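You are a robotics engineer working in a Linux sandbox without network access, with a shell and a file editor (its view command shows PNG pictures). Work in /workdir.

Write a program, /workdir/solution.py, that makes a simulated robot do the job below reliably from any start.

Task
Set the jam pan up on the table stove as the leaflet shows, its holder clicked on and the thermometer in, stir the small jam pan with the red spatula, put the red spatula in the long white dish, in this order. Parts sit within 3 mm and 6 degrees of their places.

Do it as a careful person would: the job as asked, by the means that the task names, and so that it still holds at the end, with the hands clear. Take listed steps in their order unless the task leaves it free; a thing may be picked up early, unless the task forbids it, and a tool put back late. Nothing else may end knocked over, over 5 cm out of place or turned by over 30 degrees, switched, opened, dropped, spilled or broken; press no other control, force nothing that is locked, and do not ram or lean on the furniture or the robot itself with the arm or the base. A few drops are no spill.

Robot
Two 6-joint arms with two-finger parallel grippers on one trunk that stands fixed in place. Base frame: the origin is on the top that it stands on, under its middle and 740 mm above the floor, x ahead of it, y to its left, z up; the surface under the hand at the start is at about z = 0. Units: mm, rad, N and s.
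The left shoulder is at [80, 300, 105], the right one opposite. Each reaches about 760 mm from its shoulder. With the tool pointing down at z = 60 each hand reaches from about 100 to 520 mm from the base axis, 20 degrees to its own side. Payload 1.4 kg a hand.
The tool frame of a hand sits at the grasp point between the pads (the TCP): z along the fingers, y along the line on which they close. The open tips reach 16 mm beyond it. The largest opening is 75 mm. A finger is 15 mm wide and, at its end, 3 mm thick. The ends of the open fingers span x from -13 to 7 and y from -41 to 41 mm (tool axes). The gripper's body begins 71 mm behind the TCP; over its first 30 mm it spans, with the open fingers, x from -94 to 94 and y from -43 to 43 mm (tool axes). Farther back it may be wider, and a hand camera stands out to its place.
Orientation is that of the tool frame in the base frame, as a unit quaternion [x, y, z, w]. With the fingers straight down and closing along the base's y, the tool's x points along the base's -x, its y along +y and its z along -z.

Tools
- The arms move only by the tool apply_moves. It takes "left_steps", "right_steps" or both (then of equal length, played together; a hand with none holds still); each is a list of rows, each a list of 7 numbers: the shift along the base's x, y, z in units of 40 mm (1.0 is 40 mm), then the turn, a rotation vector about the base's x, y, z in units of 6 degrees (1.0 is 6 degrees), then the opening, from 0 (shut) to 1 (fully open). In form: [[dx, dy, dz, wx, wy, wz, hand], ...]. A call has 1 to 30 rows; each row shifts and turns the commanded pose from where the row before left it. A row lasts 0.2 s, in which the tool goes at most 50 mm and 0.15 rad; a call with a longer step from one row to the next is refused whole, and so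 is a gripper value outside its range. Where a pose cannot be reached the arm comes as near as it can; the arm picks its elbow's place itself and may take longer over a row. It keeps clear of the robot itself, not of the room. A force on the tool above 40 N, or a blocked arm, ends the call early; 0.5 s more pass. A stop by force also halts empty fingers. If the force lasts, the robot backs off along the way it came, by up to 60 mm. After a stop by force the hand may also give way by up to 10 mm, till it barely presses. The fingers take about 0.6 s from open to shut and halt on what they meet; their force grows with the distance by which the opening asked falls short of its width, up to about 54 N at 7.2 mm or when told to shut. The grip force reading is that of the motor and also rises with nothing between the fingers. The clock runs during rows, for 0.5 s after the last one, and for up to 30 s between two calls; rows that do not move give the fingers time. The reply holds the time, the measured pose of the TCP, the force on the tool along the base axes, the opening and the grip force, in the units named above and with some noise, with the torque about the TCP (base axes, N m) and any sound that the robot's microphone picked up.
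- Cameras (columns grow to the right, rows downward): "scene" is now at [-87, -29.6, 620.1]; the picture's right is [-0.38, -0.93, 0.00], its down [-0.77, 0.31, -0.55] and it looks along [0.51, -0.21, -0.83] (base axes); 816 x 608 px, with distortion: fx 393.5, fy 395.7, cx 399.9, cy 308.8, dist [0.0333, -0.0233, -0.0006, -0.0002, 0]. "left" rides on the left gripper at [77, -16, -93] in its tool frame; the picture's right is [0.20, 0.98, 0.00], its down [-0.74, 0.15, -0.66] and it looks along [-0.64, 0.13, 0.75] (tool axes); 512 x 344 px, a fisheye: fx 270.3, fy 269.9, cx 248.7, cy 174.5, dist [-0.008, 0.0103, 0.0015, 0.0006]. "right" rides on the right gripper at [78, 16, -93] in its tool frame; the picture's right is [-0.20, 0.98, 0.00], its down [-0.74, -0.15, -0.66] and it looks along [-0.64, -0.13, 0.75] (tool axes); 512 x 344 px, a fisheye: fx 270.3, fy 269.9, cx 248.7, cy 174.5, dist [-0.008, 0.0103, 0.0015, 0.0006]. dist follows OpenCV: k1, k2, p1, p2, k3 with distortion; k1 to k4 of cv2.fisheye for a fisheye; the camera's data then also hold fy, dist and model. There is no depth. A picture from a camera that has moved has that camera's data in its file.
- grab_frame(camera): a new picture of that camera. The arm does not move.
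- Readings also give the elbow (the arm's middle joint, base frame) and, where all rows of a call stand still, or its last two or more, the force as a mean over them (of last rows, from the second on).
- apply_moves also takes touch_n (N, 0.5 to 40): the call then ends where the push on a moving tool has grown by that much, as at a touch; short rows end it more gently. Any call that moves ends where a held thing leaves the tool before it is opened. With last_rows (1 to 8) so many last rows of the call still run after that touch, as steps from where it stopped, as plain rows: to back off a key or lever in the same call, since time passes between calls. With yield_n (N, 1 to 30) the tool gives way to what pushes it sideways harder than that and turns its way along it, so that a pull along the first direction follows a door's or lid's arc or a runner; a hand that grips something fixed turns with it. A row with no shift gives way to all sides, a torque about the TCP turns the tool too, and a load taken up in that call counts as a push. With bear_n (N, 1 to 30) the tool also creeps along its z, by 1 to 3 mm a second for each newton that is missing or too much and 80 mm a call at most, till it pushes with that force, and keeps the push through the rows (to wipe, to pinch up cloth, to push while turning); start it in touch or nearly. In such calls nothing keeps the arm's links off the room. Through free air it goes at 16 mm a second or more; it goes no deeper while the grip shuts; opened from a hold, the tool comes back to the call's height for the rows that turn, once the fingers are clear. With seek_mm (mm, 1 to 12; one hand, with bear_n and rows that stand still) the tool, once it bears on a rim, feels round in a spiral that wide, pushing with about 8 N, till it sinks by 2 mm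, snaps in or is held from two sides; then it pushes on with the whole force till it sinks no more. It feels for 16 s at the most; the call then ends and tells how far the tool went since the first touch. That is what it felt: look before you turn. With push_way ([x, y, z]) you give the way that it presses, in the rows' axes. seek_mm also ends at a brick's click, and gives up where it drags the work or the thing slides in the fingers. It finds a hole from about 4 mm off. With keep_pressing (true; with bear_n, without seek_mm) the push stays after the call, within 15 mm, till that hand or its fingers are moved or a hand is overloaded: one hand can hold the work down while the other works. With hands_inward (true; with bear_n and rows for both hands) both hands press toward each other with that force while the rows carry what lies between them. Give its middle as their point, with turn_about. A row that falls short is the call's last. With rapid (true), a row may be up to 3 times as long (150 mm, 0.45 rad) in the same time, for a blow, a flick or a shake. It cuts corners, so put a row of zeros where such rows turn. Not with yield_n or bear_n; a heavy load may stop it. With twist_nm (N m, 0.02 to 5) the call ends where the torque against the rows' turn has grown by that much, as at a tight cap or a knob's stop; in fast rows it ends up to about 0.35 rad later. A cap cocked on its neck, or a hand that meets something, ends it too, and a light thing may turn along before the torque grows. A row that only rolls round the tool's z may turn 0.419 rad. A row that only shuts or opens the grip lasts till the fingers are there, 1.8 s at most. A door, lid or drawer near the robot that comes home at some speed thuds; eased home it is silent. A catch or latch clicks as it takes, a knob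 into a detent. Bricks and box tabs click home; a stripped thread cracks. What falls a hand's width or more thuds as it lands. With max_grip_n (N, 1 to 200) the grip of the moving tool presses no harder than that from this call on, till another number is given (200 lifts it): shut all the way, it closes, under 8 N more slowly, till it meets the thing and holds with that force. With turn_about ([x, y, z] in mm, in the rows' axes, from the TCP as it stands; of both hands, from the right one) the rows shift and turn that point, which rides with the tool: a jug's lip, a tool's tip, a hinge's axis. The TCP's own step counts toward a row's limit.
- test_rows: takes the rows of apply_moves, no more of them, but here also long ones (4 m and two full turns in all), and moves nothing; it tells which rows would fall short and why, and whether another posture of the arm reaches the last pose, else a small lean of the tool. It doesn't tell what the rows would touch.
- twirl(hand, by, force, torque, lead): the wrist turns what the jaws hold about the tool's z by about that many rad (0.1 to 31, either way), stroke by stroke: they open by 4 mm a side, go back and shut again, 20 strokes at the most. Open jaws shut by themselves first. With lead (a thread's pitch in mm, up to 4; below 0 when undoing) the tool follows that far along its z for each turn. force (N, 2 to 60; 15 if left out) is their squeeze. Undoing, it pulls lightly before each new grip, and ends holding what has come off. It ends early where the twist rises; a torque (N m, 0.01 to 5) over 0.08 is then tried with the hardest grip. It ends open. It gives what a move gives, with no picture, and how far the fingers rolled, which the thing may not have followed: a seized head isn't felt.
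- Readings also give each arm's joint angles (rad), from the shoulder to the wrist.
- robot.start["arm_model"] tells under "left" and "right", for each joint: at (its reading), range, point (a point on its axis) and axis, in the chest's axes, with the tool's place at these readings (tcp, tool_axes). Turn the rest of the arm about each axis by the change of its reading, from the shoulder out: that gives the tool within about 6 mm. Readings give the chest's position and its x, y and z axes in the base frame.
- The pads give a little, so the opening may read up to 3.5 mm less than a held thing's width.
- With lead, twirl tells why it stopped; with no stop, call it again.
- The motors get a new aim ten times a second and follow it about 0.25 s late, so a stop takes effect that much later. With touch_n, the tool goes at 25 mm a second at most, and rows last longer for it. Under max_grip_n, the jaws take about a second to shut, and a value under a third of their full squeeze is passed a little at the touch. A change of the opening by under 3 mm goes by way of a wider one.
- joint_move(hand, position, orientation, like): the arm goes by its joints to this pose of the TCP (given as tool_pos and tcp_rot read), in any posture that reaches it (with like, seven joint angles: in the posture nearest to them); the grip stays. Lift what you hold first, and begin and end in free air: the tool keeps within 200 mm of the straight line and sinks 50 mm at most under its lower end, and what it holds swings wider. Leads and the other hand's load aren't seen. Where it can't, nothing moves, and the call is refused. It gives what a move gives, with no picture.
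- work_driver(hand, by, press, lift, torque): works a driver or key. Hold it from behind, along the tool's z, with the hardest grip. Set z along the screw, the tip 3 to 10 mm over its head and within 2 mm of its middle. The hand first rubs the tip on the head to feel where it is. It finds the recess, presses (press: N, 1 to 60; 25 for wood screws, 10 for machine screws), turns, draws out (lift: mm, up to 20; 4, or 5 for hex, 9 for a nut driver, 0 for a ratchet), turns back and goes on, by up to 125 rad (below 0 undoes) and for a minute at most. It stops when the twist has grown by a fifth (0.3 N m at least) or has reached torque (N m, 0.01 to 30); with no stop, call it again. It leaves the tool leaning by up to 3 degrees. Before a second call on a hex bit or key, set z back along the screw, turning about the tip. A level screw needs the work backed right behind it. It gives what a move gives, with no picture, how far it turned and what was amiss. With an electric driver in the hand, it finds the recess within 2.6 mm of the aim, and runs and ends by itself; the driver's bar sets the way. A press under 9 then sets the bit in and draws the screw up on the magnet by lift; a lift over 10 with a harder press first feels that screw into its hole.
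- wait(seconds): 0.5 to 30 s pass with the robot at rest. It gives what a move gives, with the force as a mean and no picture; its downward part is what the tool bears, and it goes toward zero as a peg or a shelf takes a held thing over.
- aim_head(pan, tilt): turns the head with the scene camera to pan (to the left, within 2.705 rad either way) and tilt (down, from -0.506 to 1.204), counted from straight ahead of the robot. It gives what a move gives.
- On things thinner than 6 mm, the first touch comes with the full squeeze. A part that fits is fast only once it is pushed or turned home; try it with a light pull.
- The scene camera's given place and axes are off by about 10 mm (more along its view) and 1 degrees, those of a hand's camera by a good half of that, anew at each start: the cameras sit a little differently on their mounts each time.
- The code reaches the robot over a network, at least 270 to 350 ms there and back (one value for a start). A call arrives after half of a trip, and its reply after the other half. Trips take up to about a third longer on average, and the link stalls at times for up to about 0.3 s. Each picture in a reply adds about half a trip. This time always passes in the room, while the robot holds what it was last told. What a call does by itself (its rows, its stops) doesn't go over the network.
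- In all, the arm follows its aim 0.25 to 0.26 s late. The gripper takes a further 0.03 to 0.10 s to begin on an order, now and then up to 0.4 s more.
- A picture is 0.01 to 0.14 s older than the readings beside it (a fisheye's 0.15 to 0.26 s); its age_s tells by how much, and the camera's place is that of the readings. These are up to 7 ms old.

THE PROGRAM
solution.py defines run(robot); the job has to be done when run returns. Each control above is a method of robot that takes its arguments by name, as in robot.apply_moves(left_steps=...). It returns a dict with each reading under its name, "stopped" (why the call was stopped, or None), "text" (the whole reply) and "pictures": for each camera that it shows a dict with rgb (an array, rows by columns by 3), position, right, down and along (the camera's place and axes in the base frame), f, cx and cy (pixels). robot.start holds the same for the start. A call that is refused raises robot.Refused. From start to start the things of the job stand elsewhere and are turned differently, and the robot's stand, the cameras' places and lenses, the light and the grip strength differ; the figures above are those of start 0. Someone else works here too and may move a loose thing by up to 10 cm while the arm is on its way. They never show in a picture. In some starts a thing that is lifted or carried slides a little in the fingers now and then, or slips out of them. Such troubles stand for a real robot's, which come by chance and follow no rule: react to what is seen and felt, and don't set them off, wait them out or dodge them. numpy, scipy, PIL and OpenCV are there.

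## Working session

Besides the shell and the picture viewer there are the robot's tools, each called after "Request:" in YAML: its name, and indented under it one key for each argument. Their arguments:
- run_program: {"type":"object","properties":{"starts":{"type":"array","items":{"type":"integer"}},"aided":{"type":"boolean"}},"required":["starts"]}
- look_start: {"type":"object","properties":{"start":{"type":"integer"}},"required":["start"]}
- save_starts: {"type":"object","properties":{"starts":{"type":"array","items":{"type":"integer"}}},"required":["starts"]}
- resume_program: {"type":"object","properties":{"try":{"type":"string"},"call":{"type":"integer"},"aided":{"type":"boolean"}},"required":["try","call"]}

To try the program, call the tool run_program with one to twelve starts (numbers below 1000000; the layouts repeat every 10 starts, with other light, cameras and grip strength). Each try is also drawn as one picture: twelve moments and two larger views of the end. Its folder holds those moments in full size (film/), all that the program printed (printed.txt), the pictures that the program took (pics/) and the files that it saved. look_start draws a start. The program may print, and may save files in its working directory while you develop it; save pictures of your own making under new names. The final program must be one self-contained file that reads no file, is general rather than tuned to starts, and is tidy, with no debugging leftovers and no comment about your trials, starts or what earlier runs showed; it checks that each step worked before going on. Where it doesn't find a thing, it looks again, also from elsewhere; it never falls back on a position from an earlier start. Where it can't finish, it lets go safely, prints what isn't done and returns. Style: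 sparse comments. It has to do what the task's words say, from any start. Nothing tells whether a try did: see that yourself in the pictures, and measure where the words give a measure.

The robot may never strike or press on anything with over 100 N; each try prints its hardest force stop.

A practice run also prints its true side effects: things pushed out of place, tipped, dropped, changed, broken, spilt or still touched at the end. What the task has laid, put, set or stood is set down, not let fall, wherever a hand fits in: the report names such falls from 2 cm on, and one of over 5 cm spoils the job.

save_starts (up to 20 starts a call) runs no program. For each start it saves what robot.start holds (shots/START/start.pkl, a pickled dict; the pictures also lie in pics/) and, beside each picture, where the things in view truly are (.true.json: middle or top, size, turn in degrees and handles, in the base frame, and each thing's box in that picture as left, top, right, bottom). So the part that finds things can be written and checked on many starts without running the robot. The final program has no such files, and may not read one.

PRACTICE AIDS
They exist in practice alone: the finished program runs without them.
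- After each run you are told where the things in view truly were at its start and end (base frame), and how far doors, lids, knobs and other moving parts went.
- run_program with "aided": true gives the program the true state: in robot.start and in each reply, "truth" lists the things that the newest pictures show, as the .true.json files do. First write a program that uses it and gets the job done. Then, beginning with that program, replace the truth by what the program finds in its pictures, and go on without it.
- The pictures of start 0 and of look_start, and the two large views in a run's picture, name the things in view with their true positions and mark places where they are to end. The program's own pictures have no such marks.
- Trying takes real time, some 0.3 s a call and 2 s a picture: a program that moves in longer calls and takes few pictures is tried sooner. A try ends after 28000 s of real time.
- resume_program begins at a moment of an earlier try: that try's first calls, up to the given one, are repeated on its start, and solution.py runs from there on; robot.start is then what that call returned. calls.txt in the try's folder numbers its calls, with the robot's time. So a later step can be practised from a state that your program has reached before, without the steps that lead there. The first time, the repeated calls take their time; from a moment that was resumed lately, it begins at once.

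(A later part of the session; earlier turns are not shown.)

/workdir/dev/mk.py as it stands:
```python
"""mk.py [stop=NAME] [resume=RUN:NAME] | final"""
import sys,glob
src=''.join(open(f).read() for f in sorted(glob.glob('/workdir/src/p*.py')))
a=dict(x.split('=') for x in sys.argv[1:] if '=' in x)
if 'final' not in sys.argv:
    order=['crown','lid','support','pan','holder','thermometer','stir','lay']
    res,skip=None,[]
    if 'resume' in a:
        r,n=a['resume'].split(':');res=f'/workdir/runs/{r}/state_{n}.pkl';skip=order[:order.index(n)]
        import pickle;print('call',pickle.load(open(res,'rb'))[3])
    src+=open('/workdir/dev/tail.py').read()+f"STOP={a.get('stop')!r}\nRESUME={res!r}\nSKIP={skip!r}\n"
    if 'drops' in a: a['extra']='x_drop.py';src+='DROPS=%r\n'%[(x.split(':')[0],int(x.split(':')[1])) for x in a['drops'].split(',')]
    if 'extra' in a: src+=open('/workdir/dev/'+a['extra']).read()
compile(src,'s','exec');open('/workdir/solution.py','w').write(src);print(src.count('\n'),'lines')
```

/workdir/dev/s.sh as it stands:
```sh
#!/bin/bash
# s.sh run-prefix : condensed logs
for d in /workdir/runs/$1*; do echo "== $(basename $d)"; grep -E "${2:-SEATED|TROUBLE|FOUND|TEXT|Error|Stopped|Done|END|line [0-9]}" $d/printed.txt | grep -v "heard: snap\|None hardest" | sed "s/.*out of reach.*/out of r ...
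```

View /workdir/tmp/a.png

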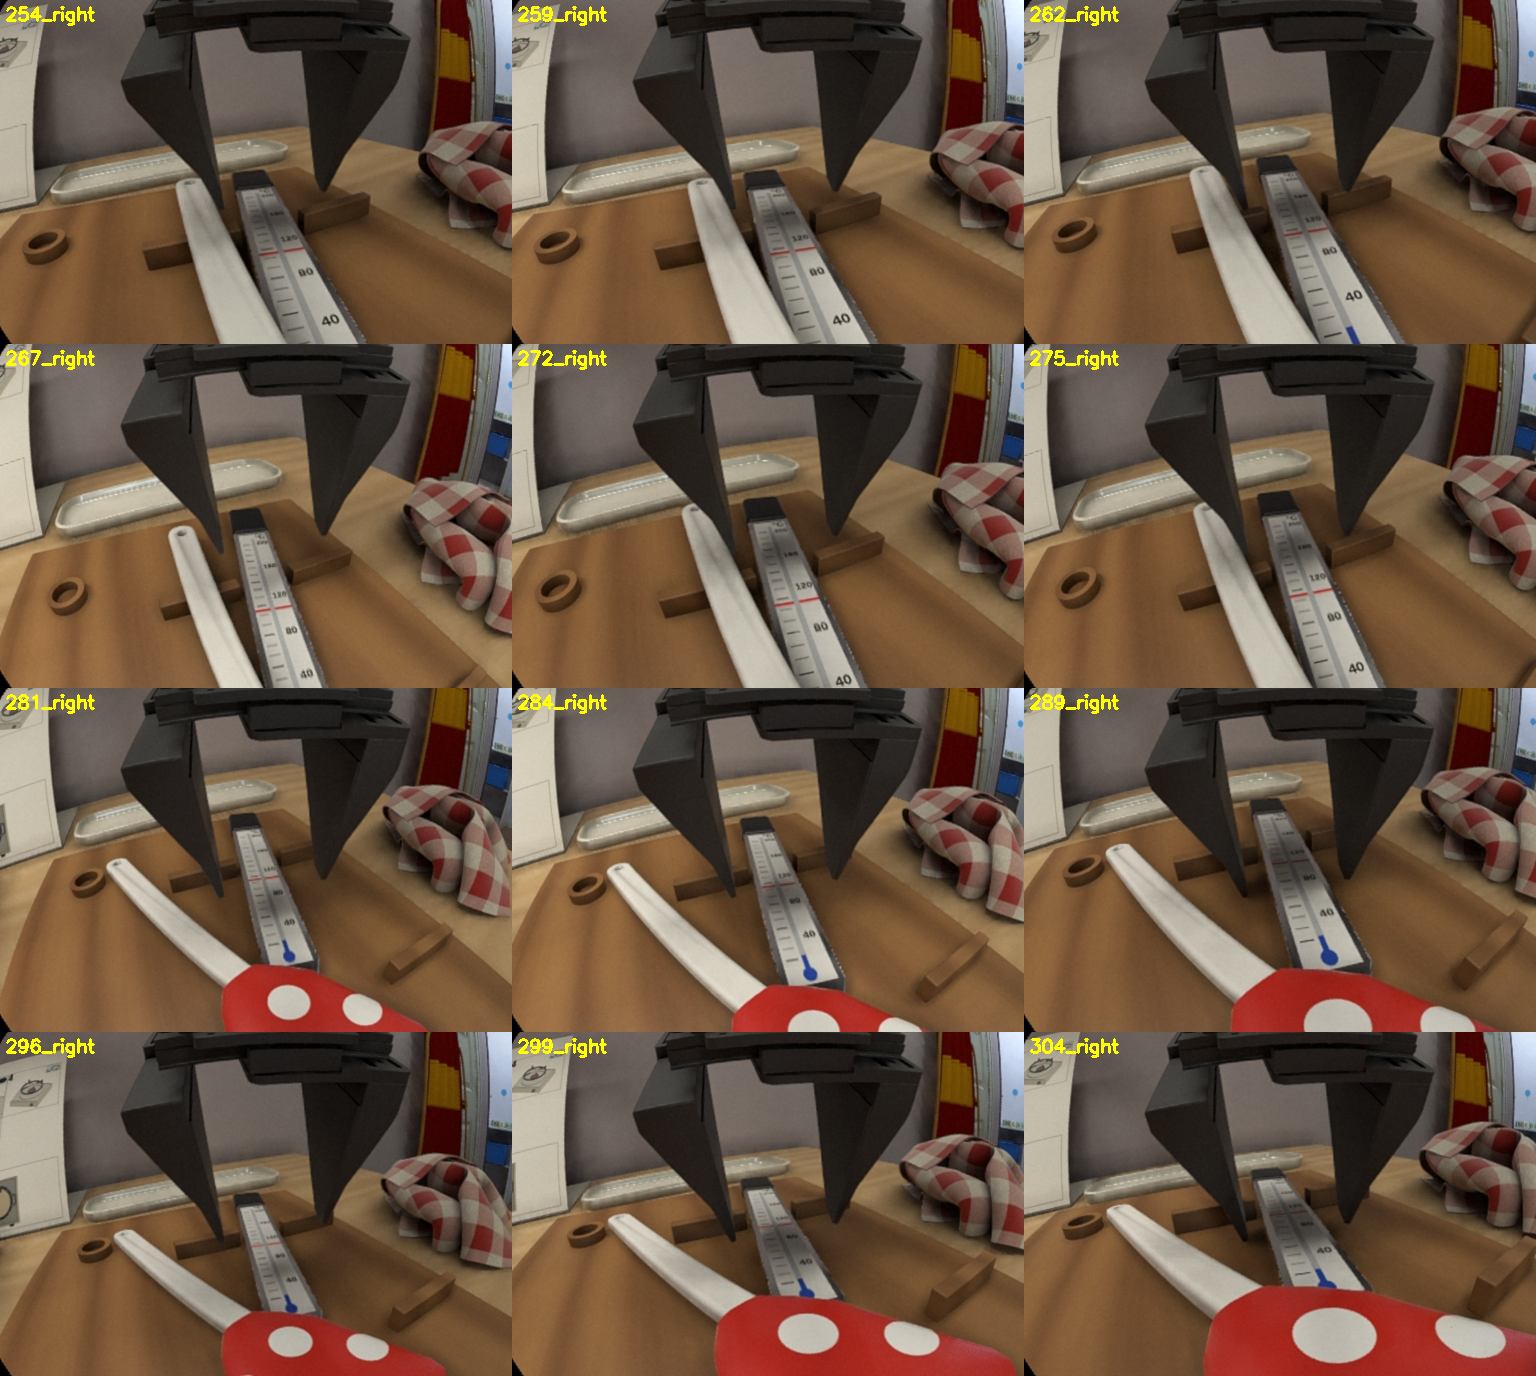

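```bash
cd /workdir; cat src/p5_plan.py
```

```text
# Planning

class Trouble(Exception):
    """Something did not go as planned."""


class Lost(Trouble):
    """A thing has to be looked for anew."""

    def __init__(self, name, why="is not where it was"):
        super().__init__(f"the {name} {why}")
        self.name = name


def block(x0, x1, y0, y1, z0, z1):
    def distance(P):
        d = np.maximum([x0, y0, z0] - P, P - [x1, y1, z1])
        return norm(d.clip(0), axis=-1) + np.minimum(d.max(-1), 0)
    return distance


def tube(r0, r1, z0, z1):
    section = block(r0 or -r1, r1, -999, 999, z0, z1)
    return lambda P: section(np.stack([np.hypot(P[..., 0], P[..., 1]), 0 * P[..., 1], P[..., 2]], -1))


def around(count, solid):
    return [lambda P, R=R: solid(P @ R) for R in rot(np.outer(circle(count), UP))]


SOLIDS = {
    "stove": [block(-121, 121, -121, 121, 0, PLATE), block(59, 86, -132, -120, 16, 42), tube(0, 10, 0, 65),
              block(-3, 3, -28, -22, 0, 72)],
    "crown": [tube(0, 28, 0, 16)], "lid": [tube(0, 27, 0, 16)],
    "support": [tube(81, 88, 0, 8), *around(4, block(36, 87, -3, 3, 29, 35)), *around(4, block(81, 87, -3, 3, 0, 43))],
    "pan": [tube(73, 77, 0, 75), tube(0, 75, 0, 40), *around(2, block(75, 110, -33, 33, 63, 72)),
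            block(-16, 16, 76, 82, 53, 74)],
    "holder": [block(-18, 18, -14, 2, 0, 28), block(-9, 9, 2, 14, 2, 32)],
    "thermometer": [block(-14, 14, -5, 5, 0, 205)],
    "spatula": [block(-26, 26, -3, 3, 0, 75), block(-9, 9, -4, 4, 75, 250)],
    "dish": [block(-145, 145, -45, 45, 0, DISH_FLOOR), *around(2, block(-145, 145, 41, 45, 0, 15)),
             *around(2, block(138, 145, -45, 45, 0, 15))]}

# What the things are propped up on where they lie at first.
PROPS = {"lid": [tube(0, 11, -2, 4)], "holder": [block(-21, 21, 4, 8, -14, 15)],
         "thermometer": [block(-24, 24, 6, 17, z - 2, z + 2) for z in (32, 153)],
         "spatula": [block(-24, 24, 6, 17, z - 2, z + 2) for z in (40, 185)]}


def gap_to(name, P):
    return np.min([solid(P) for solid in SOLIDS[name]], 0)


Grip = namedtuple("Grip", "grasps costs widths final opening force weight")
Places = namedtuple("Places", "poses costs sweep slant", defaults=[0.55])
BACK_OFF = shift(z=-45)
FEET = np.array([(60, 300, 40, 60), (60, -300, 40, 60)])
Pinch = namedtuple("Pinch", "spots tilts depths width aside final", defaults=[0, True])


def make_grip(name, force, weight, *kinds):
    """Tool poses on a thing. Each kind has spots (y along the closing line, z toward the upright hand),
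    tilts in degrees, depths of the fingertips below the spot, the width between the fingers, how far aside they go,
    and whether it serves for fitting the thing or only for turning it over."""
    grasps, costs, widths, final = map(np.array, zip(*[
        (spot @ turn(UP, flip) @ shift(kind.aside) @ turn(Y_AXIS, PI - tilt) @ shift(depth / 7, 0, depth - 15),
         1.5 * np.sin(tilt) ** 2 + 2 * (depth != kind.depths[0]) + rank, kind.width, kind.final)
        for rank, kind in enumerate(Pinch(*kind) for kind in kinds)
        for spot, flip, tilt, depth in product(kind.spots, circle(2), np.radians(kind.tilts), kind.depths)]))
    palm = xf_balls(grasps, np.r_[palm_balls("left"), palm_balls("right")])
    free = (gap_to(name, palm[..., :3]) - palm[..., 3]).min(1) > 4
    return Grip(grasps[free], costs[free], widths[free], final[free], min(widths.max() + 20, 75), force, weight)


ACROSS, FLAT = turn(UP, PI / 2), turn(Y_AXIS, PI / 2)
BETWEEN_HANDLES = turn(UP, np.radians([-38, 38, *range(135, 226, 15)]))
GRIPS = {name: make_grip(name, *rest) for name, *rest in (
    ("crown", 30, 2.4, (turn(UP, np.radians(range(30, 151, 15))) @ shift(z=10), [-15, 0, 15, 28], [6], 57.6)),
    ("lid", 25, 0.9, (turn(UP, circle(12)[:6]) @ shift(z=12), [0, 14, 26], [3.5], 52.8)),
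    ("support", 200, 2.6, (turn(UP, circle(4)) @ shift(54, 0, 32), [-15, 0, 15, 30], [13], 5.8)),
    ("pan", 200, 6.2, (BETWEEN_HANDLES @ shift(0, 76, 62) @ turn(X_AXIS, -2 * DEG), [0, 10, 20, 30], [15], 3.1)),
    ("holder", 200, 0, ([shift(0, -5.5, 24) @ ACROSS], range(-20, 51, 10), [4], 35.8),
     ([shift(z=25)], [10, 20, 30], [3], 27.7, -8),
     ([shift(0, -6, 14) @ ACROSS], range(0, 360, 15), [2], 35.8, 0, False),
     (shift([-14, 14], -7, 14) @ turn(X_AXIS, PI / 2), range(-100, 101, 20), [4], 27.8, 0, False)),
    ("thermometer", 25, 0.5, (shift(z=[75, 120, 187]) @ ACROSS @ FLAT, range(0, 360, 10), [10, 3], 28.7),
     (shift(z=[120, 160, 187]) @ FLAT, range(0, 360, 10), [14], 10)),
    ("spatula", 200, 0.4, (shift(z=[130, 230]) @ ACROSS @ FLAT, range(0, 360, 15), [10, 3], 19.6),
     (shift(z=[130, 230]) @ FLAT, range(0, 360, 15), [14], 8.6)))}


def lifted(*heights):
    return shift(z=np.array(heights, float))


class Planner:
    """Knows what is in the way, and chooses grasps, routes and lookouts."""

    def __init__(self, world):
        self.world, self.first, self.meetings, self.variety = world, {}, {}, 0.0
        self.failures = {name: np.zeros(len(grip.grasps)) for name, grip in GRIPS.items()}
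        self.unknown = np.ones(TABLE.shape[:2], np.uint8)
        self.height, self.room = np.full(TABLE.shape[:2], 115.0), [tube(0, 45, 0, 900)]

    def cells(self, P):
        return np.clip((P[:, :2] - TABLE[0, 0]) / GRAIN, 0, np.array(TABLE.shape[:2]) - 1).astype(np.int32)

    def footprint(self, name):
        return cv2.convexHull(self.cells(xf(self.world[name], MESH[name].skin))[:, ::-1].copy())

    def map_room(self):
        """Takes all that lies away from the job's things for clutter, and what lies beyond them for walls."""
        world, spots = self.world, []
        for name in world.things():
            spots += [xf(T, MESH[name].skin) for T in (world[name], self.first.setdefault(name, world[name]))]
            if not world.holder_of(name):
                cv2.fillConvexPoly(self.unknown, self.footprint(name), 0)
        spots, dish = np.concatenate(spots), np.full(3, np.inf)
        self.unknown[TABLE[..., 0] < spots[:, 0].min() + 30] = 0
        self.height = np.clip(1.6 * (GRAIN * cv2.distanceTransform(self.unknown, cv2.DIST_L2, 3) - 25), BOARD, 115)
        if "dish" in world.local:
            dish = world.middle("dish")
            cv2.fillConvexPoly(self.height, self.footprint("dish"), 0)
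        for name in world.fallen:
            floor = min(xf(world[name], MESH[name].skin)[:, 2].min() - 3, BOARD)
            cv2.polylines(self.height, [self.footprint(name)], True, floor, 30)
        low, high, far = min(spots[:, 1].min(), -270) - 140, max(spots[:, 1].max(), 270) + 140, spots[:, 0].max()
        self.room[1:] = [
            lambda P: -block(-165 - 25 * self.variety, far + 100, low, high, -999, 660)(P),
            lambda P: np.maximum(0.8 * (far - 80 - P[:, 0]) + 0.6 * P[:, 2], 155 - np.abs(P[:, 1] - dish[1]))]

    def clearance(self, balls, without=()):
        """How far sets of balls stay from the room and from the things."""
        P = balls[..., :3].reshape(-1, 3)
        gap = np.min([P[:, 2] - self.height[tuple(self.cells(P).T)]] + [solid(P) for solid in self.room], 0)
        bodies = [(name, self.world[name], SOLIDS[name]) for name in set(self.world.things()) - set(without)]
        for name, T, solids in bodies + [(name, T, PROPS.get(name, [])) for name, T in self.first.items()]:
            near = np.flatnonzero(norm(P - xf(T, MESH[name].middle), axis=1) < MESH[name].radius + 90)
            if len(near):
                Q = xf(inv(T), P[near])
                gap[near] = np.min([gap[near]] + [solid(Q) for solid in solids], 0)
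        return (gap.reshape(balls.shape[:-1]) - balls[..., 3] * 1.15).min(-1)

    def carried(self, hand):
        """Balls in the tool's frame that cover its fingers and what they hold."""
        world = self.world
        skins = [xf(inv(world[hand]) @ world[name], MESH[name].skin) for name in world.riders(hand)]
        return np.concatenate([finger_balls(world.opening[hand])] + [dots(skin) for skin in skins])

    def freedom(self, hand, other_postures=()):
        """A function that tells how far postures keep an arm and its load from everything else."""
        world, other, carried = self.world, OTHER[hand], self.carried(hand)
        other_postures = np.array([world.posture(other), *other_postures])
        neighbour = np.concatenate(world.balls(other, other_postures, self.carried(other)))

        def gaps(q):
            balls = world.balls(hand, q, carried)
            return np.min([self.clearance(balls[:, 3:], world.riders(hand)), ball_gap(balls, neighbour) - 22,
                           ball_gap(balls[:, 13:], balls[:, :8]) - 8, ball_gap(balls[:, 13:], FEET)], 0)
        return gaps

    def within_limits(self, hand, q):
        offset = self.world.values[hand + " joints"]
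        return np.clip(q, Q_LOW + offset + 0.04, Q_HIGH + offset - 0.04)

    def route(self, hand, goal):
        """Postures between which an arm can go straight to a goal; a pan stays level."""
        world, start, gaps = self.world, self.world.posture(hand), self.freedom(hand)
        level = world.local["pan"] if "pan" in world.riders(hand) else None
        ends = np.array([start, goal])
        end_gaps, end_spots = gaps(ends), world.tool(hand, ends)[:, :3, 3]

        def risk(q):
            T = world.tool(hand, q)
            wanted = np.minimum(end_gaps - 2 + 0.25 * norm(T[:, None, :3, 3] - end_spots, axis=2), 25).min(1)
            short = wanted - gaps(q)
            if level is not None:
                short = np.maximum(short, 3 * (np.arccos((T @ level)[:, 2, 2].clip(-1, 1)) / DEG - 7))
            return np.where(short > np.maximum(0.7 * wanted, 3), np.inf, short.clip(0) / 30)

        for count in (0, 40, 150, 400):
            T = world.tool(hand, start + RANDOM.random((count + 1, 1)) * (goal - start))
            offsets = RANDOM.normal(size=(count + 1, 3)) * count ** 0.5 * [6, 6, 4] + [-20, 0, 50]
            if level is None:
                vias = world.reach(hand, pose(p=offsets) @ T)[0] + RANDOM.normal(size=(count + 1, 6)) * count / 1500
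            else:
                T = T @ level
                T = pose(p=T[:, :3, 3] + offsets) @ turn(UP, heading(T) + RANDOM.normal(0, 0.2, count + 1))
                vias = world.reach(hand, T @ inv(level))[0]
            vias = self.within_limits(hand, vias)
            nodes = np.r_[ends, vias[np.isfinite(risk(vias))][:count]]
            lengths = norm((nodes[:, None] - nodes) * [1, 1, 1, 0.6, 0.5, 0.4], axis=2) + 0.05
            costs, checked = lengths.copy(), set()
            for _ in range(20 + count):
                totals, before = dijkstra(costs, indices=1, return_predecessors=True)
                if totals[0] > lengths[0, 1] + 0.02 + count / 30:
                    break
                path = [0]
                while path[-1] != 1:
                    path.append(before[path[-1]])
                legs = set(zip(path, path[1:])) - checked
                if not legs:
                    return nodes[path[1:]]
                for i, j in legs:
                    costs[i, j] = costs[j, i] = lengths[i, j] + risk(
                        np.linspace(nodes[i], nodes[j], int(lengths[i, j] / 0.03) + 2)[1:-1]).sum()
                    checked |= {(i, j), (j, i)}
        raise Trouble(f"the {hand} arm finds no free way")

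    def refuge(self, hand, other_postures=()):
        """A folded posture well clear of the things and of the other arm's coming postures."""
        q = self.within_limits(hand, DEG * RANDOM.normal([-15, -25, 95, 70, 90, 0], [35, 18, 18, 15, 15, 20], (250, 6)))
        gaps = self.freedom(hand, other_postures)(q)
        return q[np.argmin(norm(q - self.world.posture(hand), axis=1) - gaps.clip(None, 45) / 5)]

    def lookout(self, hand, point, across, least, room, other_postures):
        """A free posture from which the hand's camera sees a point, looking square to the direction across."""
        world, other, count = self.world, OTHER[hand], 60000
        u, v = RANDOM.uniform(-1.5, 1.5, (2, count))
        rays = unit(RANDOM.normal([0, 0, -0.9], [1, 1, 0.4], (count, 3)))
        eyes = point - least * RANDOM.uniform(1.1, 1.8, (count, 1)) * rays
        right = unit(np.cross(rays, RANDOM.normal(size=(count, 3))))
        axes = np.stack([right, np.cross(rays, right), rays], -1) @ rot(np.c_[0.17 * v - 0.28, 0.5 * u, 0 * u])
        q, margin = world.reach(hand, pose(axes, eyes) @ inv(world.local[hand + " camera"]))
        costs = (norm(eyes - point, axis=1) / 100 + 0.3 * norm(q - world.posture(hand), axis=1)
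                 + 4 * (unit(rays * [1, 1, 0]) @ across) ** 2 + 5 * (rays[:, 2] + 0.6) ** 2
                 + u * u + v * v + 8 * np.hypot(u, v).clip(1))
        best = np.flatnonzero((margin > 0.12) & (np.abs(q[:, 0]) < 1.8) & (np.hypot(u, v) < 1.6))
        best = best[np.argsort(costs[best])]
        gaps, later_gaps = self.freedom(hand), self.freedom(hand, other_postures)
        screen, ignored = world.balls(other, world.posture(other)), [*world.riders(other), "thermometer"]
        for k in np.array_split(best, len(best) // 30 + 1):
            sight = dots(np.linspace(point - 60 * rays[k], eyes[k], 12, axis=1))
            clear = np.minimum(ball_gap(sight, screen) - 15, self.clearance(sight, ignored))
            free = (gaps(q[k]) > room) & (later_gaps(q[k]) > -12) & (clear > 5)
            if free.any():
                return q[k[free.argmax()]]
        return self.refuge(hand, other_postures)

    def grasp_costs(self, hand, name, places, grasps):
        """How awkward it is to take or leave a thing at each place with each grasp."""
        world = self.world
        tools = (places.poses[:, None] @ grasps)[:, :, None]
        q, margin = world.reach(hand, np.concatenate([tools @ BACK_OFF, places.sweep @ tools], 2))
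        margin = margin.min(2)
        costs, widths = np.full(margin.shape, np.inf), GRIPS[name].widths[:len(grasps)]
        usable = (margin > 0.02 - 0.02 * self.variety) & (np.abs(tools[:, :, 0, 2, 1]) <= places.slant)
        shoulder = np.array([(80, -300 * SIDE[hand], z, 85) for z in (40, 130)])
        for width in set(widths):
            ok = usable & (widths == width)
            balls = world.balls(hand, q[ok], finger_balls(min(width + 20, 75)))[:, :, 3:]
            gap = 1.5 * self.variety + np.min([self.clearance(balls, [name, *world.riders(name)]).min(1),
                                               ball_gap(balls[:, 0, 10:25], balls[:, 0, :5]) - 8,
                                               ball_gap(balls[:, 1], shoulder)], 0)
            costs[ok] = np.where(gap > -1, 0.12 / margin[ok].clip(0.015) + 5 / (gap.clip(-1) + 2), np.inf)
        return costs + np.reshape(places.costs, (-1, 1))

    def table_stops(self, name):
        """Free places on the boards at which a thing can be set down for a new grasp."""
        if name in LONG:
            return Places(np.zeros((0, 4, 4)), 0, lifted(0))
        pan, support, crown = (self.first[other][:3, 3] for other in ("pan", "support", "crown"))
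        spots = np.array([pan, 0.75 * pan + 0.25 * support, 0.45 * pan + 0.55 * support, crown]) * [1, 1, 0]
        poses = np.array([pose(p=spot + BOARD * UP) @ spin @ rest
                          for spot, spin, rest in product(spots, turn(UP, circle(24)), rests(name)[:4])])
        skins = xf_balls(shift(z=15) @ poses, dots(MESH[name].skin))
        return Places(poses[self.clearance(skins, [name]) > 12], 5, lifted(0, 40))

    def handovers(self, name):
        """The cost of passing a thing between each left and each right grasp, and where to do it."""
        if name not in self.meetings:
            count, grip = 400, GRIPS[name]
            poses = pose(Rotation.from_quat(RANDOM.normal(size=(count, 4))).as_matrix(),
                         RANDOM.uniform([220, -130, 180], [450, 130, 400], (count, 3))) @ pose(p=-MESH[name].middle)
            places = Places(poses[self.clearance(xf_balls(poses, dots(MESH[name].skin)), [name]) > 40], 2, lifted(0), 1)
            left, right = (np.float32(self.grasp_costs(hand, name, places, grip.grasps)) for hand in SIDE)
            bodies = [xf_balls(grip.grasps, np.r_[palm_balls(hand), finger_balls(grip.opening)[::3]]) for hand in SIDE]
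            gap = np.array([ball_gap(body, bodies[1]) for body in bodies[0]])
            best = np.array([(column[:, None] + right).argmin(0) for column in left.T])
            costs = np.take_along_axis(left.T, best, 1) + np.take_along_axis(right, best, 0)
            self.meetings[name] = np.where(gap > 25, costs + 40 / gap.clip(25), np.inf), places.poses[best]
        return self.meetings[name]

    def plan(self, name, goal, afterwards=None):
        """The next step toward a goal: its kind, the hand, the index of its grasp or place, and the place."""
        world, grip, holder = self.world, GRIPS[name], self.world.holder_of(name)
        grasps, entry, steps = {hand: grip.grasps.copy() for hand in SIDE}, {}, {}
        held = norm((grip.grasps - inv(world.local[name])) * [1, 1, 1, 0.02], axis=(1, 2)).argmin()
        choice = grip.costs + 2 * self.failures[name] + self.variety * RANDOM.random(len(grip.costs))
        gripper = np.r_[palm_balls("left"), finger_balls(grip.opening)]
        for rider in world.riders(name):
            body = xf_balls(inv(world[rider]) @ world[name] @ grip.grasps, gripper)
            choice[(gap_to(rider, body[..., :3]) - body[..., 3]).min(1) < 10] = np.inf
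        for hand in SIDE:
            entry[hand] = np.full(len(grip.grasps), np.inf)
            if hand == holder:
                entry[hand][held], grasps[hand][held] = 0, inv(world.local[name])
            elif not holder:
                way = norm(world.reach(hand, world[name] @ grip.grasps @ BACK_OFF)[0] - world.posture(hand), axis=1)
                here = Places(world[name][None], 0, lifted(0, 30))
                entry[hand] = self.grasp_costs(hand, name, here, grip.grasps)[0] + choice + way.clip(0, 0.5)
            steps[hand] = {"finish": np.where(grip.final, self.grasp_costs(hand, name, goal, grasps[hand]), np.inf)}
            if afterwards:
                steps[hand]["finish"] += self.grasp_costs(hand, name, afterwards, grasps[hand]).min(0).clip(0, 15)

        def remaining(hand):
            return np.min([costs.min(0, initial=np.inf) for costs in steps[hand].values()], 0)

        if min((entry[hand] + remaining(hand)).min() for hand in SIDE) > 8:
            stops = self.table_stops(name)
            at_stop = {hand: self.grasp_costs(hand, name, stops, grasps[hand]) for hand in SIDE}
            for _ in range(4):
                onward = {hand: remaining(hand) + choice for hand in SIDE}
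                from_stop = np.min([(at_stop[hand] + onward[hand]).min(1) for hand in SIDE], 0)
                for hand in SIDE:
                    steps[hand]["rest"] = at_stop[hand] + from_stop[:, None]
                    if name in LONG:
                        passing = self.handovers(name)[0]
                        steps[hand]["pass"] = (passing.T if hand == "left" else passing) + onward[OTHER[hand]][:, None]
        hand = min(SIDE, key=lambda hand: (entry[hand] + remaining(hand)).min())
        totals = entry[hand] + remaining(hand)
        if np.isinf(totals.min()):
            raise Lost(name, "cannot be brought to its place with any grasp")
        if not holder:
            return "take", hand, totals.argmin(), None
        kind = min(steps[hand], key=lambda kind: steps[hand][kind][:, held].min(initial=np.inf))
        k = steps[hand][kind][:, held].argmin()
        if kind == "pass":
            return kind, hand, k, self.handovers(name)[1][(held, k) if hand == "left" else (k, held)]
        return kind, hand, k, (stops if kind == "rest" else goal).poses[k]
```

```bash
cd /workdir/dev; python mk.py; cat ../src/p4_find.py; cat x_drop.py
```

```text
2159 lines
# Finding things

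CELL, GRAIN = 50, 2.5
TABLE = GRAIN * np.dstack(np.indices((9 * CELL, 16 * CELL))) - [100, 1125]
REVERSAL = shift(z=28.4) @ turn(Y_AXIS, PI)


def ground(world, point, name):
    """The height of what a thing at a point would lie on."""
    if name in ("stove", "dish"):
        return 0.0
    for other, top in (("stove", PLATE), ("dish", DISH_FLOOR)):
        if other in world.local and (np.abs(xf(inv(world[other]), point)[0]) < MESH[other].corners.max(0))[:2].all():
            return top
    return BOARD


def edge_maps(shot, height, paints):
    """Seen from straight above: how well each spot passes for the border of a paint, in each of 16 directions."""
    Q = xf(inv(shot.T), np.dstack([TABLE, np.full(TABLE.shape[:2], height)])[2::5, 2::5])
    size = TABLE.shape[1::-1]
    uv = shot.lens(Q)
    blind = ~shot.inside(Q) | shot.under_arm(Q) | shot.under_gripper(uv)
    blind = cv2.resize(np.uint8(blind), size, interpolation=cv2.INTER_NEAREST) > 0
    lab = cv2.remap(shot.lab, cv2.resize(np.float32(uv), size), None, cv2.INTER_LINEAR)
    contrast = cv2.morphologyEx(lab, cv2.MORPH_GRADIENT, np.ones((3, 3))) ** 2 @ np.ones(3, np.float32)
    contrast /= contrast + 30
    tones, maps = tone(lab), []
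    for paint in paints:
        like = likeness(tones, *PAINTS[paint])
        down, across = (cv2.Sobel(like, -1, dx, 1 - dx, ksize=5) / 44 * contrast for dx in (0, 1))
        for a in circle(16):
            step = -np.cos(a) * down - np.sin(a) * across - np.abs(np.sin(a) * down - np.cos(a) * across) * 0.5
            step = cv2.blur(cv2.dilate(np.sqrt(np.float32(step).clip(0, 1)), np.ones((3, 3))), (3, 3))
            maps.append(np.where(blind, 60, 255 * step).astype(np.uint8))
    return np.array(maps)


def guesses(world, shot, name, near):
    """Scored poses at which a thing's silhouette fits a picture."""
    mesh, eye, pad = MESH[name], shot.T[:3, 3], 2 * CELL
    paints = np.unique(mesh.paints)
    base = ground(world, np.zeros(3) if near is None else near, name)
    lying = [shift(z=PARTS[name].stand) @ rests(name)[0], *(shift(z=-2) @ rests(name) if name in world.fallen else [])]
    height = base + xf(lying[0], mesh.middle)[0, 2]
    maps = np.pad(edge_maps(shot, height, paints), ((0, 0), (pad, pad), (pad, pad)))
    windows = np.lib.stride_tricks.sliding_window_view(maps, (CELL, CELL), (1, 2))
    span = 2 * PI / PARTS[name].symmetry
    turns = np.concatenate([turn(UP, np.arange(0, span, 7 / mesh.radius)) @ T for T in lying])
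    turns[:, :2, 3] -= xf(turns, mesh.middle[None])[:, 0, :2]
    found = []
    for i, j in product(range(CELL, 7 * CELL, CELL), range(2 * CELL, 14 * CELL, CELL)):
        centre = np.r_[TABLE[i + CELL // 2, j + CELL // 2], base]
        if near is not None and norm((centre - near)[:2]) > 230:
            continue
        if unit(eye - centre)[2] < 0.3 or not shot.inside(xf(inv(shot.T), centre), -40)[0]:
            continue
        for T in shift(*centre) @ turns:
            P, D, N, paint = mesh.edge_points(xf(inv(T), eye)[0], 0.004, 110)
            rim = N.any(1)
            rays, D, N = xf(T, P[rim]) - eye, D[rim] @ T[:3, :3].T, N[rim] @ T[:3, :3].T
            at = (eye[:2] + rays[:, :2] * (height - eye[2]) / rays[:, 2:] - centre[:2]) / GRAIN
            at = np.rint(at).clip(-pad, pad).astype(int) + [i + pad, j + pad]
            out = np.cross(rays, D)
            out *= np.sign(np.sum(out * N, 1))[:, None]
            way = np.rint(np.arctan2(out[:, 1], out[:, 0]) * 8 / PI).astype(int) % 16
            score = windows[16 * np.searchsorted(paints, paint[rim]) + way, at[:, 0], at[:, 1]].sum(0, np.uint16)
            best = np.array(np.unravel_index(score.argmax(), score.shape))
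            found.append((score.max() / rim.sum(), shift(*(best - CELL // 2) * GRAIN) @ T))
    found = sorted(found, key=lambda item: -item[0])[:40]
    rays = [xf(T, mesh.middle)[0] - eye for _, T in found]
    return [(score, shot, shift(*ray * (ground(world, eye + ray, name) - base) / ray[2]) @ T)
            for (score, T), ray in zip(found, rays)]


def agreement(world, shots, name, T):
    """How well some pictures agree on a thing near a pose; with the refined pose and the best picture and fit."""
    trial, views = deepcopy(world), []
    trial.enter(name, T, 7, 300 / MESH[name].radius)
    for shot in shots:
        fit = trial.measure(trial.recall(shot), name, False)
        if fit:
            views.append((merit(name, fit, min), fit.cover ** 2, shot, fit))
            if merit(name, fit, min) > 0.6 and fit.cover > 0.3:
                trial.believe(shot, name, fit)
    total = sum(m * w for m, w, *_ in views) / (sum(w for _, w, *_ in views) + 0.2)
    return total, trial[name], *max(views, key=lambda view: view[0] * view[1], default=[])[2:]


def locate(world, shots, name, near=None, hunches=()):
    """Looks for a thing at some poses and all over some pictures, and enters it where they agree; tells how well."""
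    skin, radius, fallen = MESH[name].skin, MESH[name].radius, name in world.fallen
    found = [guess for shot in shots for guess in guesses(world, world.recall(shot), name, near)]
    others = set(world.things()) - {name, "pan", "dish", *world.riders(name)}
    tried, verdicts = [], [agreement(world, shots, name, T) for T in hunches]
    for _, shot, T in sorted(found, key=lambda guess: -guess[0]):
        if (any(apart(T, K, skin) < 0.3 * radius for K in tried)
                or any(np.mean(gap_to(other, xf(inv(world[other]) @ T, skin)) < 0) > 0.1 for other in others)):
            continue
        tried.append(T)
        verdicts.append(agreement(world, dict.fromkeys([shot, *shots]), name, T))
        certain = verdicts[-1][0] > 0.95 and name not in LONG and not fallen
        if certain or len(tried) > (30 if fallen else 10):
            break
    score, T, shot, fit = max((verdict for verdict in verdicts if verdict[0] > 0.66),
                              key=lambda verdict: verdict[0], default=(0, None, None, None))
    if score:
        world.enter(name, T, 15, 600 / radius)
        world.believe(world.recall(shot), name, fit)
    world.recall(shots[-1])
    return score


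def colours(world, shot, name, spots, screens=()):
    """The colours of spots on a thing; NaN where they are hidden."""
    Q = xf(world.relative(shot.camera, name)[0], spots)
    uv = np.float32(shot.lens(Q))
    hidden = ~shot.inside(Q) | shot.under_arm(Q) | shot.under_gripper(uv)
    for tris in screens:
        hidden |= behind(Q, tris)
    return np.where(hidden[:, None], np.nan, cv2.remap(shot.lab, uv[None], None, cv2.INTER_LINEAR)[0])


def red_in_dish(world, shot):
    """How many square millimetres of the dish's inside show red."""
    spots = np.array(list(product(range(-135, 136, 5), range(-40, 41, 5), [8])))
    return 25 * np.sum(likeness(tone(colours(world, shot, "dish", spots)), *PAINTS["red"]) > 0.4)


def jam_is_plain(world, shot):
    """Whether the jam is in view and shows no more sugar."""
    spots = np.array([(x, y, 25) for x, y in product(range(-36, 37, 3), repeat=2) if np.hypot(x, y) < 38])
    redness = tone(colours(world, shot, "pan", spots, world.screens(shot, None)))[:, 1]
    return np.mean(redness > 0.7) > max(0.87 * np.isfinite(redness).mean(), 0.35)


def crown_rim(world, shot, count, asides):
    """The colour of the crown's top at so many places round its edge."""
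    spots = np.concatenate(xf(turn(UP, circle(count)), np.array(list(product(asides, (-23, -24, -25), [16.3])))))
    return colours(world, shot, "crown", spots, world.screens(shot, "crown")).reshape(count, -1, 3).mean(1)


def ridges(ring, reach):
    """How much each colour of a ring stands out from those on both sides of it."""
    heights = np.sum((ring - np.roll(ring, reach, 0)) * (ring - np.roll(ring, -reach, 0)), 1)
    return gaussian_filter1d(np.nan_to_num(heights).clip(0) ** 0.5, 1, mode="wrap")


def crown_twist(world, shot):
    """By its slots and its notch: how far the crown has rolled from where it is believed to be."""
    ring, turns = crown_rim(world, shot, 360, [0]), np.arange(-17, 18)[:, None]
    slots = ridges(ring, 4)[turns + np.arange(30, 331, 15)].mean(1)
    if np.isfinite(ring).mean() < 0.6 or slots.max() < 2 * slots.mean():
        return 0.0
    steps = np.nan_to_num(norm(np.roll(ring, 2, 0) - np.roll(ring, -2, 0), axis=1))
    notch = steps[turns + [-14, 14]].mean(1) - 2 * steps[turns + np.r_[-24:-18, 19:25]].mean(1)
    return DEG * turns[np.argmax((slots + notch / 5) * (1 - (turns[:, 0] / 30) ** 2)), 0]


def turn_votes(world, shot, name):
    """How much a picture speaks for each of the turns in which a thing's body looks the same."""
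    if name == "crown":
        return ridges(crown_rim(world, shot, 72, np.linspace(-4.5, 4.5, 13)), 5)
    T, screens, votes = world.relative(shot.camera, name)[0], world.screens(shot, name), []
    for spin in turn(UP, circle(PARTS[name].symmetry)):
        outline = Outline(shot, MESH[name], T @ spin, screens, 2500)
        marked = np.isin(outline.paints, ["white", "black", "red"])
        r, quality = outline.offsets(1.5) if marked.any() else np.zeros((2, outline.count))
        votes.append(np.sum((quality * np.exp(-0.5 * (r / 1.3) ** 2) - 0.25)[marked]))
    return np.array(votes)


def reversal_vote(world, shot):
    """How much better the holder fits a picture when taken for upside down."""
    T, trace = world.relative(shot.camera, "holder")[0], world.tracer(shot, "holder")
    fits = [align(trace, guess, spread(1.5, 2)) for guess in (T @ REVERSAL, T)]
    return merit("holder", fits[0]) - merit("holder", fits[1]) if all(fits) else 0.0


def review(world, shots, names, former=None):
    """Refines things by pictures, and tells by knob, ribs and notch which way stove, pan and crown face."""
    votes = {}
    for shot in shots:
        for name in {"stove", "pan", "crown"} & set(world.observe(world.recall(shot), names)):
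            votes[name] = votes.get(name, 0) + turn_votes(world, shot, name)
    for name, tally in votes.items():
        spins = circle(len(tally))
        if name in (former or {}):
            tally = tally + 2 * np.cos(heading(world[name]) + spins - heading(former[name]))
        world.attach(name, world.parent[name], 0, 3 * (name == "crown"), turn(UP, spins[tally.argmax()]))


DROPS=dict(DROPS)
@hook(Cook,'take')
def _(old,C,name,hand,k):
    W=C.world;free=not W.holder_of(name);old(C,name,hand,k)
    if free and W.holder_of(name) and DROPS.get(name,0)>0:
        XR=np.random.default_rng(int(abs(W.q[hand]).sum()*1e5))
        DROPS[name]-=1;A=C.arms[hand];far=XR.random()<.6 and name!='pan'
        d=unit((W.middle('stove')-W.middle(name))[:2])*XR.uniform(0,70)+XR.normal(0,12,2)
        with suppress(Trouble): A.glide(shift(*d*far,XR.uniform(-5,10)+25*far)@W[hand],.5)
        A.grip(W.opening[hand]+6);raise Trouble('INJECTED '+name)
@hook(Cook,'search')
def _(old,C,name):
    t0=time.process_time()
    try: old(C,name)
    finally:
        t=SPY.truth.get(TRUE.get(name,[0])[0]);W=C.world
        if t and name in W.local: say('FOUND?',W.middle(name).round(),'tilt %.0f'%(np.arccos(W[name][2,2]*.9999)/DEG),'TRUE',t['centre'],t['yaw'],t['tilt'],t['foot_top_z'],'cpu %.0f'%(time.process_time()-t0))
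```

Request:
run_program:
  starts: [177]
  aided: true

```text
start 177: the program ran to its end; ended at 677 s after 358 calls; force stops 0; side effects: none; picture: runs/033_start177/film.png
truly, at the start (base frame, mm): table stove middle [408.0, -271.0, 36.0], turned 99.0 degrees; brass burner crown middle [350.0, -506.0, 18.0], turned -25.0 degrees; small burner lid middle [445.0, -515.0, 20.0], turned 175.0 degrees; pan support middle [219.0, 59.0, 32.0], turned -104.0 degrees; small jam pan middle [489.0, 52.0, 48.0], turned 176.0 degrees; sugar thermometer middle [341.0, -686.0, 28.0], turned -95.0 degrees; thermometer holder middle [243.0, -496.0, 40.0], turned -95.0 degrees; red spatula middle [342.0, -601.0, 28.0], turned -95.0 degrees; stove dish top [595.0, -630.0, 4.0], turned -90.0 degrees; blue t-shirt middle [354.0, 310.0, 32.0], its own corners (two of the hem, then the upper outer ends) [[350.0, 389.0, 1.0], [358.0, 317.0, 1.0], [256.0, 261.0, 1.0], [431.0, 365.0, 1.0]], the middle of its top edge [332.0, 226.0, 5.0], 20% lying open; tool board middle [353.0, -587.0, 20.0], turned -95.0 degrees; green jar cloth middle [628.0, 315.0, 15.0], its own corners [[594.0, 358.0, 3.0], [609.0, 224.0, 35.0], [683.0, 219.0, 10.0], [699.0, 363.0, 1.0]], 39% lying open; pan board middle [368.0, 58.0, 5.0], turned -92.0 degrees; checked tea towel middle [330.0, -828.0, 26.0], its own corners [[342.0, -760.0, 1.0], [235.0, -794.0, 1.0], [270.0, -888.0, 1.0], [355.0, -780.0, 38.0]], 21% lying open
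truly, at the end (base frame, mm): table stove middle [408.0, -271.0, 36.0], turned 99.0 degrees; pan support middle [403.0, -271.0, 78.0], turned -171.0 degrees; small jam pan middle [400.0, -273.0, 130.0], turned 98.0 degrees; sugar thermometer middle [342.0, -281.0, 199.0], turned -82.0 degrees; thermometer holder middle [336.0, -282.0, 167.0], turned 98.0 degrees; red spatula middle [595.0, -628.0, 9.0], turned 0.0 degrees; stove dish top [595.0, -630.0, 4.0], turned -90.0 degrees; blue t-shirt middle [354.0, 310.0, 32.0], its own corners (two of the hem, then the upper outer ends) [[350.0, 389.0, 1.0], [358.0, 317.0, 1.0], [256.0, 261.0, 1.0], [431.0, 365.0, 1.0]], the middle of its top edge [332.0, 226.0, 5.0], 20% lying open; pan board middle [368.0, 57.0, 5.0], turned -92.0 degrees; green jar cloth middle [628.0, 315.0, 15.0], its own corners [[594.0, 358.0, 3.0], [609.0, 224.0, 35.0], [683.0, 219.0, 10.0], [699.0, 363.0, 1.0]], 39% lying open; tool board middle [353.0, -587.0, 20.0], turned -95.0 degrees
```

```bash
cd /workdir/dev; ./s.sh 033 "TROUBLE|FOUND|TEXT|Error|Stopped|Done|STATE|PLAN"; cat ../src/p2_parts.py | sed -n '60,192p'
```

```text
== 033_start177
17 STATE crown cpu 52
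17 PLAN crown ('take', 'right', (69))
28 PLAN crown ('finish', 'right', (0))
38 STATE lid cpu 54
38 PLAN lid ('take', 'right', (34))
49 PLAN lid ('finish', 'right', (20))
59 STATE support cpu 57
59 PLAN support ('take', 'right', (3))
72 PLAN support ('finish', 'right', (2))
83 STATE pan cpu 59
83 PLAN pan ('take', 'right', (15))
95 PLAN pan ('finish', 'right', (0))
126 STATE holder cpu 66
126 PLAN holder ('take', 'right', (2))
136 PLAN holder ('rest', 'right', (231))
145 PLAN holder ('take', 'right', (12))
156 PLAN holder ('finish', 'right', (0))
189 STATE thermometer cpu 77
189 PLAN thermometer ('take', 'right', (19))
209 PLAN thermometer ('pass', 'right', (317))
225 PLAN thermometer ('finish', 'left', (1))
274 STATE stir cpu 96
274 PLAN spatula ('take', 'right', (70))
283 PLAN spatula ('pass', 'right', (119))
303 PLAN spatula ('pass', 'left', (67))
315 PLAN spatula ('finish', 'right', (10))
338 STATE lay cpu 106
338 PLAN spatula ('finish', 'right', (42))
Done: the stove is set up, the jam is stirred and the spatula lies in the dish.


def lathe(profile, paint, n=48):
    return loft([[(r * np.cos(a), r * np.sin(a), z) for r, z in profile] for a in circle(n)], paint, True)


def slab(x0, x1, y0, y1, z):
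    return [(x0, y0, z), (x1, y0, z), (x1, y1, z), (x0, y1, z)]


def box(x0, x1, y0, y1, z0, z1, paint):
    return loft([slab(x0, x1, y0, y1, z) for z in (z0, z1)], paint)


def rounded(hx, hy, r, z, n=4):
    return [((hx - r) * sx + r * np.cos(a), (hy - r) * sy + r * np.sin(a), z)
            for k, (sx, sy) in enumerate(((1, 1), (-1, 1), (-1, -1), (1, -1)))
            for a in (k + np.linspace(0, 1, n)) * PI / 2]


def placed(piece, T):
    return xf(T, piece[0]), piece[1], piece[2]


def stove_mesh():
    top = 55.8
    body = [rounded(119.2 - inset, 119.2 - inset, 6 - inset, z)
            for inset, z in ((0, 10), (0, 49.4), (1.5, 52.9), (5, 54.4))]
    return Mesh(loft(body, "cream"), box(-110.6, 110.6, -110.6, 110.6, 40, top, "steel"),
                placed(lathe([(88.4, 57.7), (89.3, 60.7), (88.95, 59.2)], "steel", 32), turn(UP, PI / 32)),
                lathe([(0, top), (9.4, top), (9.4, top + 6.7), (8.4, top + 9.3), (0, top + 9.3)], "steel", 24),
                placed(lathe([(0, top), (2.2, top), (2.2, 68.5), (1, 72.5), (0, 72.5)], "white", 10), shift(0, -24.9)),
                placed(lathe([(0, 0), (13, 0), (12.6, 11), (0, 11)], "black", 20),
                       shift(72.5, -120.5, 29) @ turn(X_AXIS, PI / 2)))


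def crown_mesh():
    gap = np.arcsin(5.9 / 28.8)
    arc = [(28.8 * np.sin(a), -28.8 * np.cos(a)) for a in np.linspace(gap, 2 * PI - gap, 37)]
    inner = [(10.5 * np.sin(a), -10.5 * np.cos(a)) for a in np.r_[0, 0.3, np.linspace(0.62, 2 * PI - 0.62, 39), -0.3]]
    outer = [(0, -20.2), (3, -20.2), (5.9, -20.2), *arc, (-5.9, -20.2), (-3, -20.2)]
    return Mesh(loft([[(*i, 0), (*o, 0), (*o, 16.2), (*i, 16.2)] for o, i in zip(outer, inner)], "brass", True))


def support_mesh():
    prong = loft([[(a, -2.9, low), (a, 2.9, low), (b, 2.9, high), (b, -2.9, high)]
                  for a, low, b, high in ((82.4, 3, 86.5, 3), (82.4, 29, 86.5, 35.4), (36.5, 29, 36.5, 35.4))], "black")
    tip = loft([slab(79.9, 86.5, -2.9, 2.9, 35.4), slab(85.2, 86.5, -2.9, 2.9, 42.9)], "black")
    return Mesh(lathe([(80.7, 0), (88.2, 0), (88.2, 7.8), (80.7, 7.8)], "black"),
                *(placed(piece, T) for T in turn(UP, circle(4)) for piece in (prong, tip)))


def pan_mesh():
    path = np.array([(72, -29.1), (99.9, -23.6), (104.1, -21.4), (105.9, -17.6)])
    path = np.r_[path, path[::-1] * [1, -1]]
    ways = unit(np.diff(path, axis=0))
    ways = unit(np.r_[ways[:1], ways[1:] + ways[:-1], ways[-1:]])
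    handle = loft([[(x + 4.2 * np.cos(a) * v, y - 4.2 * np.cos(a) * u, 68.2 + 4.2 * np.sin(a)) for a in circle(10)]
                   for (x, y), (u, v) in zip(path, ways)], "purple")
    wall = [(0, 0), (68, 0.3), (73.4, 1.8), (76, 4.2), (76.8, 7.5), (77.6, 75), (75.2, 75), (73, 10), (66, 4), (0, 4)]
    bead = [(76.3 + 1.5 * np.cos(a), 75 + 1.5 * np.sin(a)) for a in circle(8)]
    rib = lathe([(0, 53), (2.8, 54), (2.8, 73.5), (0, 74.5)], "red", 10)
    return Mesh(lathe(wall, "purple"), lathe(bead, "purple"), handle, placed(handle, turn(UP, PI)),
                *(placed(rib, shift(x, 80, 0.6)) for x in (-12.7, 12.7)))


def holder_mesh():
    half = np.array([((9.1, -14.1), (9.1, -11.3)), ((17.9, -14.1), (15, -11.3)), ((17.9, 1.7), (15, -1.4))])
    sleeve = [[(*a, 0.3), (*b, 0.3), (*b, 28.1), (*a, 28.1)] for a, b in np.r_[half, half[::-1] * [-1, 1]]]
    clip = [[(-9, *a), (9, *a), (9, *b), (-9, *b)]
            for a, b in (((2, 16.8), (2, 32.2)), ((9.4, 16.8), (13.6, 32.2)), ((12.1, 2.2), (13.6, 2.2)))]
    return Mesh(loft(sleeve, "red"), loft(clip, "red"))


def thermometer_mesh():
    blade = [slab(-w, w, -t, t, z) for w, t, z in ((8.4, 1.5, 0), (14, 3.3, 10.8), (14, 3.3, 180))]
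    return Mesh(loft(blade, "steel"), box(-11.6, 11.6, -3.6, 3.6, 12, 162.5, "white"),
                box(-14.6, 14.6, -5.5, 5.5, 168.5, 205, "black"))


def spatula_mesh():
    def ovals(*sizes):
        return [[(w * np.cos(a), t * np.sin(a), z) for a in circle(12)] for w, t, z in sizes]
    return Mesh(loft(ovals((19.4, 1, 0), (25.4, 1.5, 7), (26.4, 3, 58.4), (12.3, 5, 79.8)), "red"),
                loft(ovals((9.8, 4.3, 70), (9.8, 4.3, 243), (4.2, 3.1, 250)), "white"))


def dish_mesh():
    return Mesh(loft([rounded(141, 41, 25, 0, 7), rounded(145, 45, 29, 15, 7)], "white"))


def finger_mesh(side):
    def section(z):
        inner, outer, back = 0.0447 * (14.8 - z) - 0.08, finger_thickness(z), finger_back(z)
        return [(x, side * y, z) for x, y in ((6.97, inner), (6.9, outer), (back + 2, outer * 0.6), (back, inner))]
    return Mesh(loft([section(z) for z in (14.8, -11.8, -53.3, -75)], "black"))


def lid_mesh():
    profile = [(0, 0), (9, 0), (9, 6.1), (25.6, 6.1), (26.6, 7.1), (26.6, 13.3), (25.6, 14.3), (0, 15.7)]
    return Mesh(lathe(profile, "black", 36))


BOARD, PLATE, DISH_FLOOR = 10.0, 55.8, 4.0
ROLLED = [Y_AXIS, X_AXIS, (1, 1, 0), (-1, 1, 0)]
# symmetry: the turns in which a body looks the same; stand: how high it is propped up on its board;
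# slack: how far its height and tilt may differ from that (mm, degrees); clarity: the score of a true fit;
# bottoms: the sides on which it can lie.
Part = namedtuple("Part", "mesh symmetry stand slack clarity bottoms", defaults=[[-UP]])
PARTS = {
    "stove": Part(stove_mesh(), 4, 10, (0.5, 0.15), 0.32),
    "pan": Part(pan_mesh(), 2, 0, (1.5, 0.7), 0.42),
    "support": Part(support_mesh(), 4, 0, (1.5, 1), 0.48),
    "spatula": Part(spatula_mesh(), 1, 12, (4, 1.5), 0.55, ROLLED),
    "lid": Part(lid_mesh(), 36, 1.5, (2, 2), 0.72),
    "dish": Part(dish_mesh(), 2, 0, (0.5, 0.2), 0.5),
    "thermometer": Part(thermometer_mesh(), 1, 11.5, (4, 1.5), 0.4, ROLLED),
    "crown": Part(crown_mesh(), 36, 0, (1.5, 1), 0.42),
    "holder": Part(holder_mesh(), 1, 13, (4, 4), 0.37,
                   [-UP, Y_AXIS, -Y_AXIS, (0, -1, 4), (4, 3, 0), (-4, 3, 0), X_AXIS, -X_AXIS])}
LONG = ("thermometer", "spatula")
MESH = {name: part.mesh for name, part in PARTS.items()}
FINGERS = {1: finger_mesh(1), -1: finger_mesh(-1)}
PALM = Mesh(box(-80, 14, -75, 75, -130, -58, "black"))


def rests(name):
    """The poses in which a thing can lie on the plane z = 0."""
    bottoms = unit(np.array(PARTS[name].bottoms))
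    T = pose(rot(unit(np.cross(UP, bottoms)) * np.arccos(-bottoms[:, 2:])))
    return shift(z=-xf(T, MESH[name].corners)[..., 2].min(1)) @ T
```

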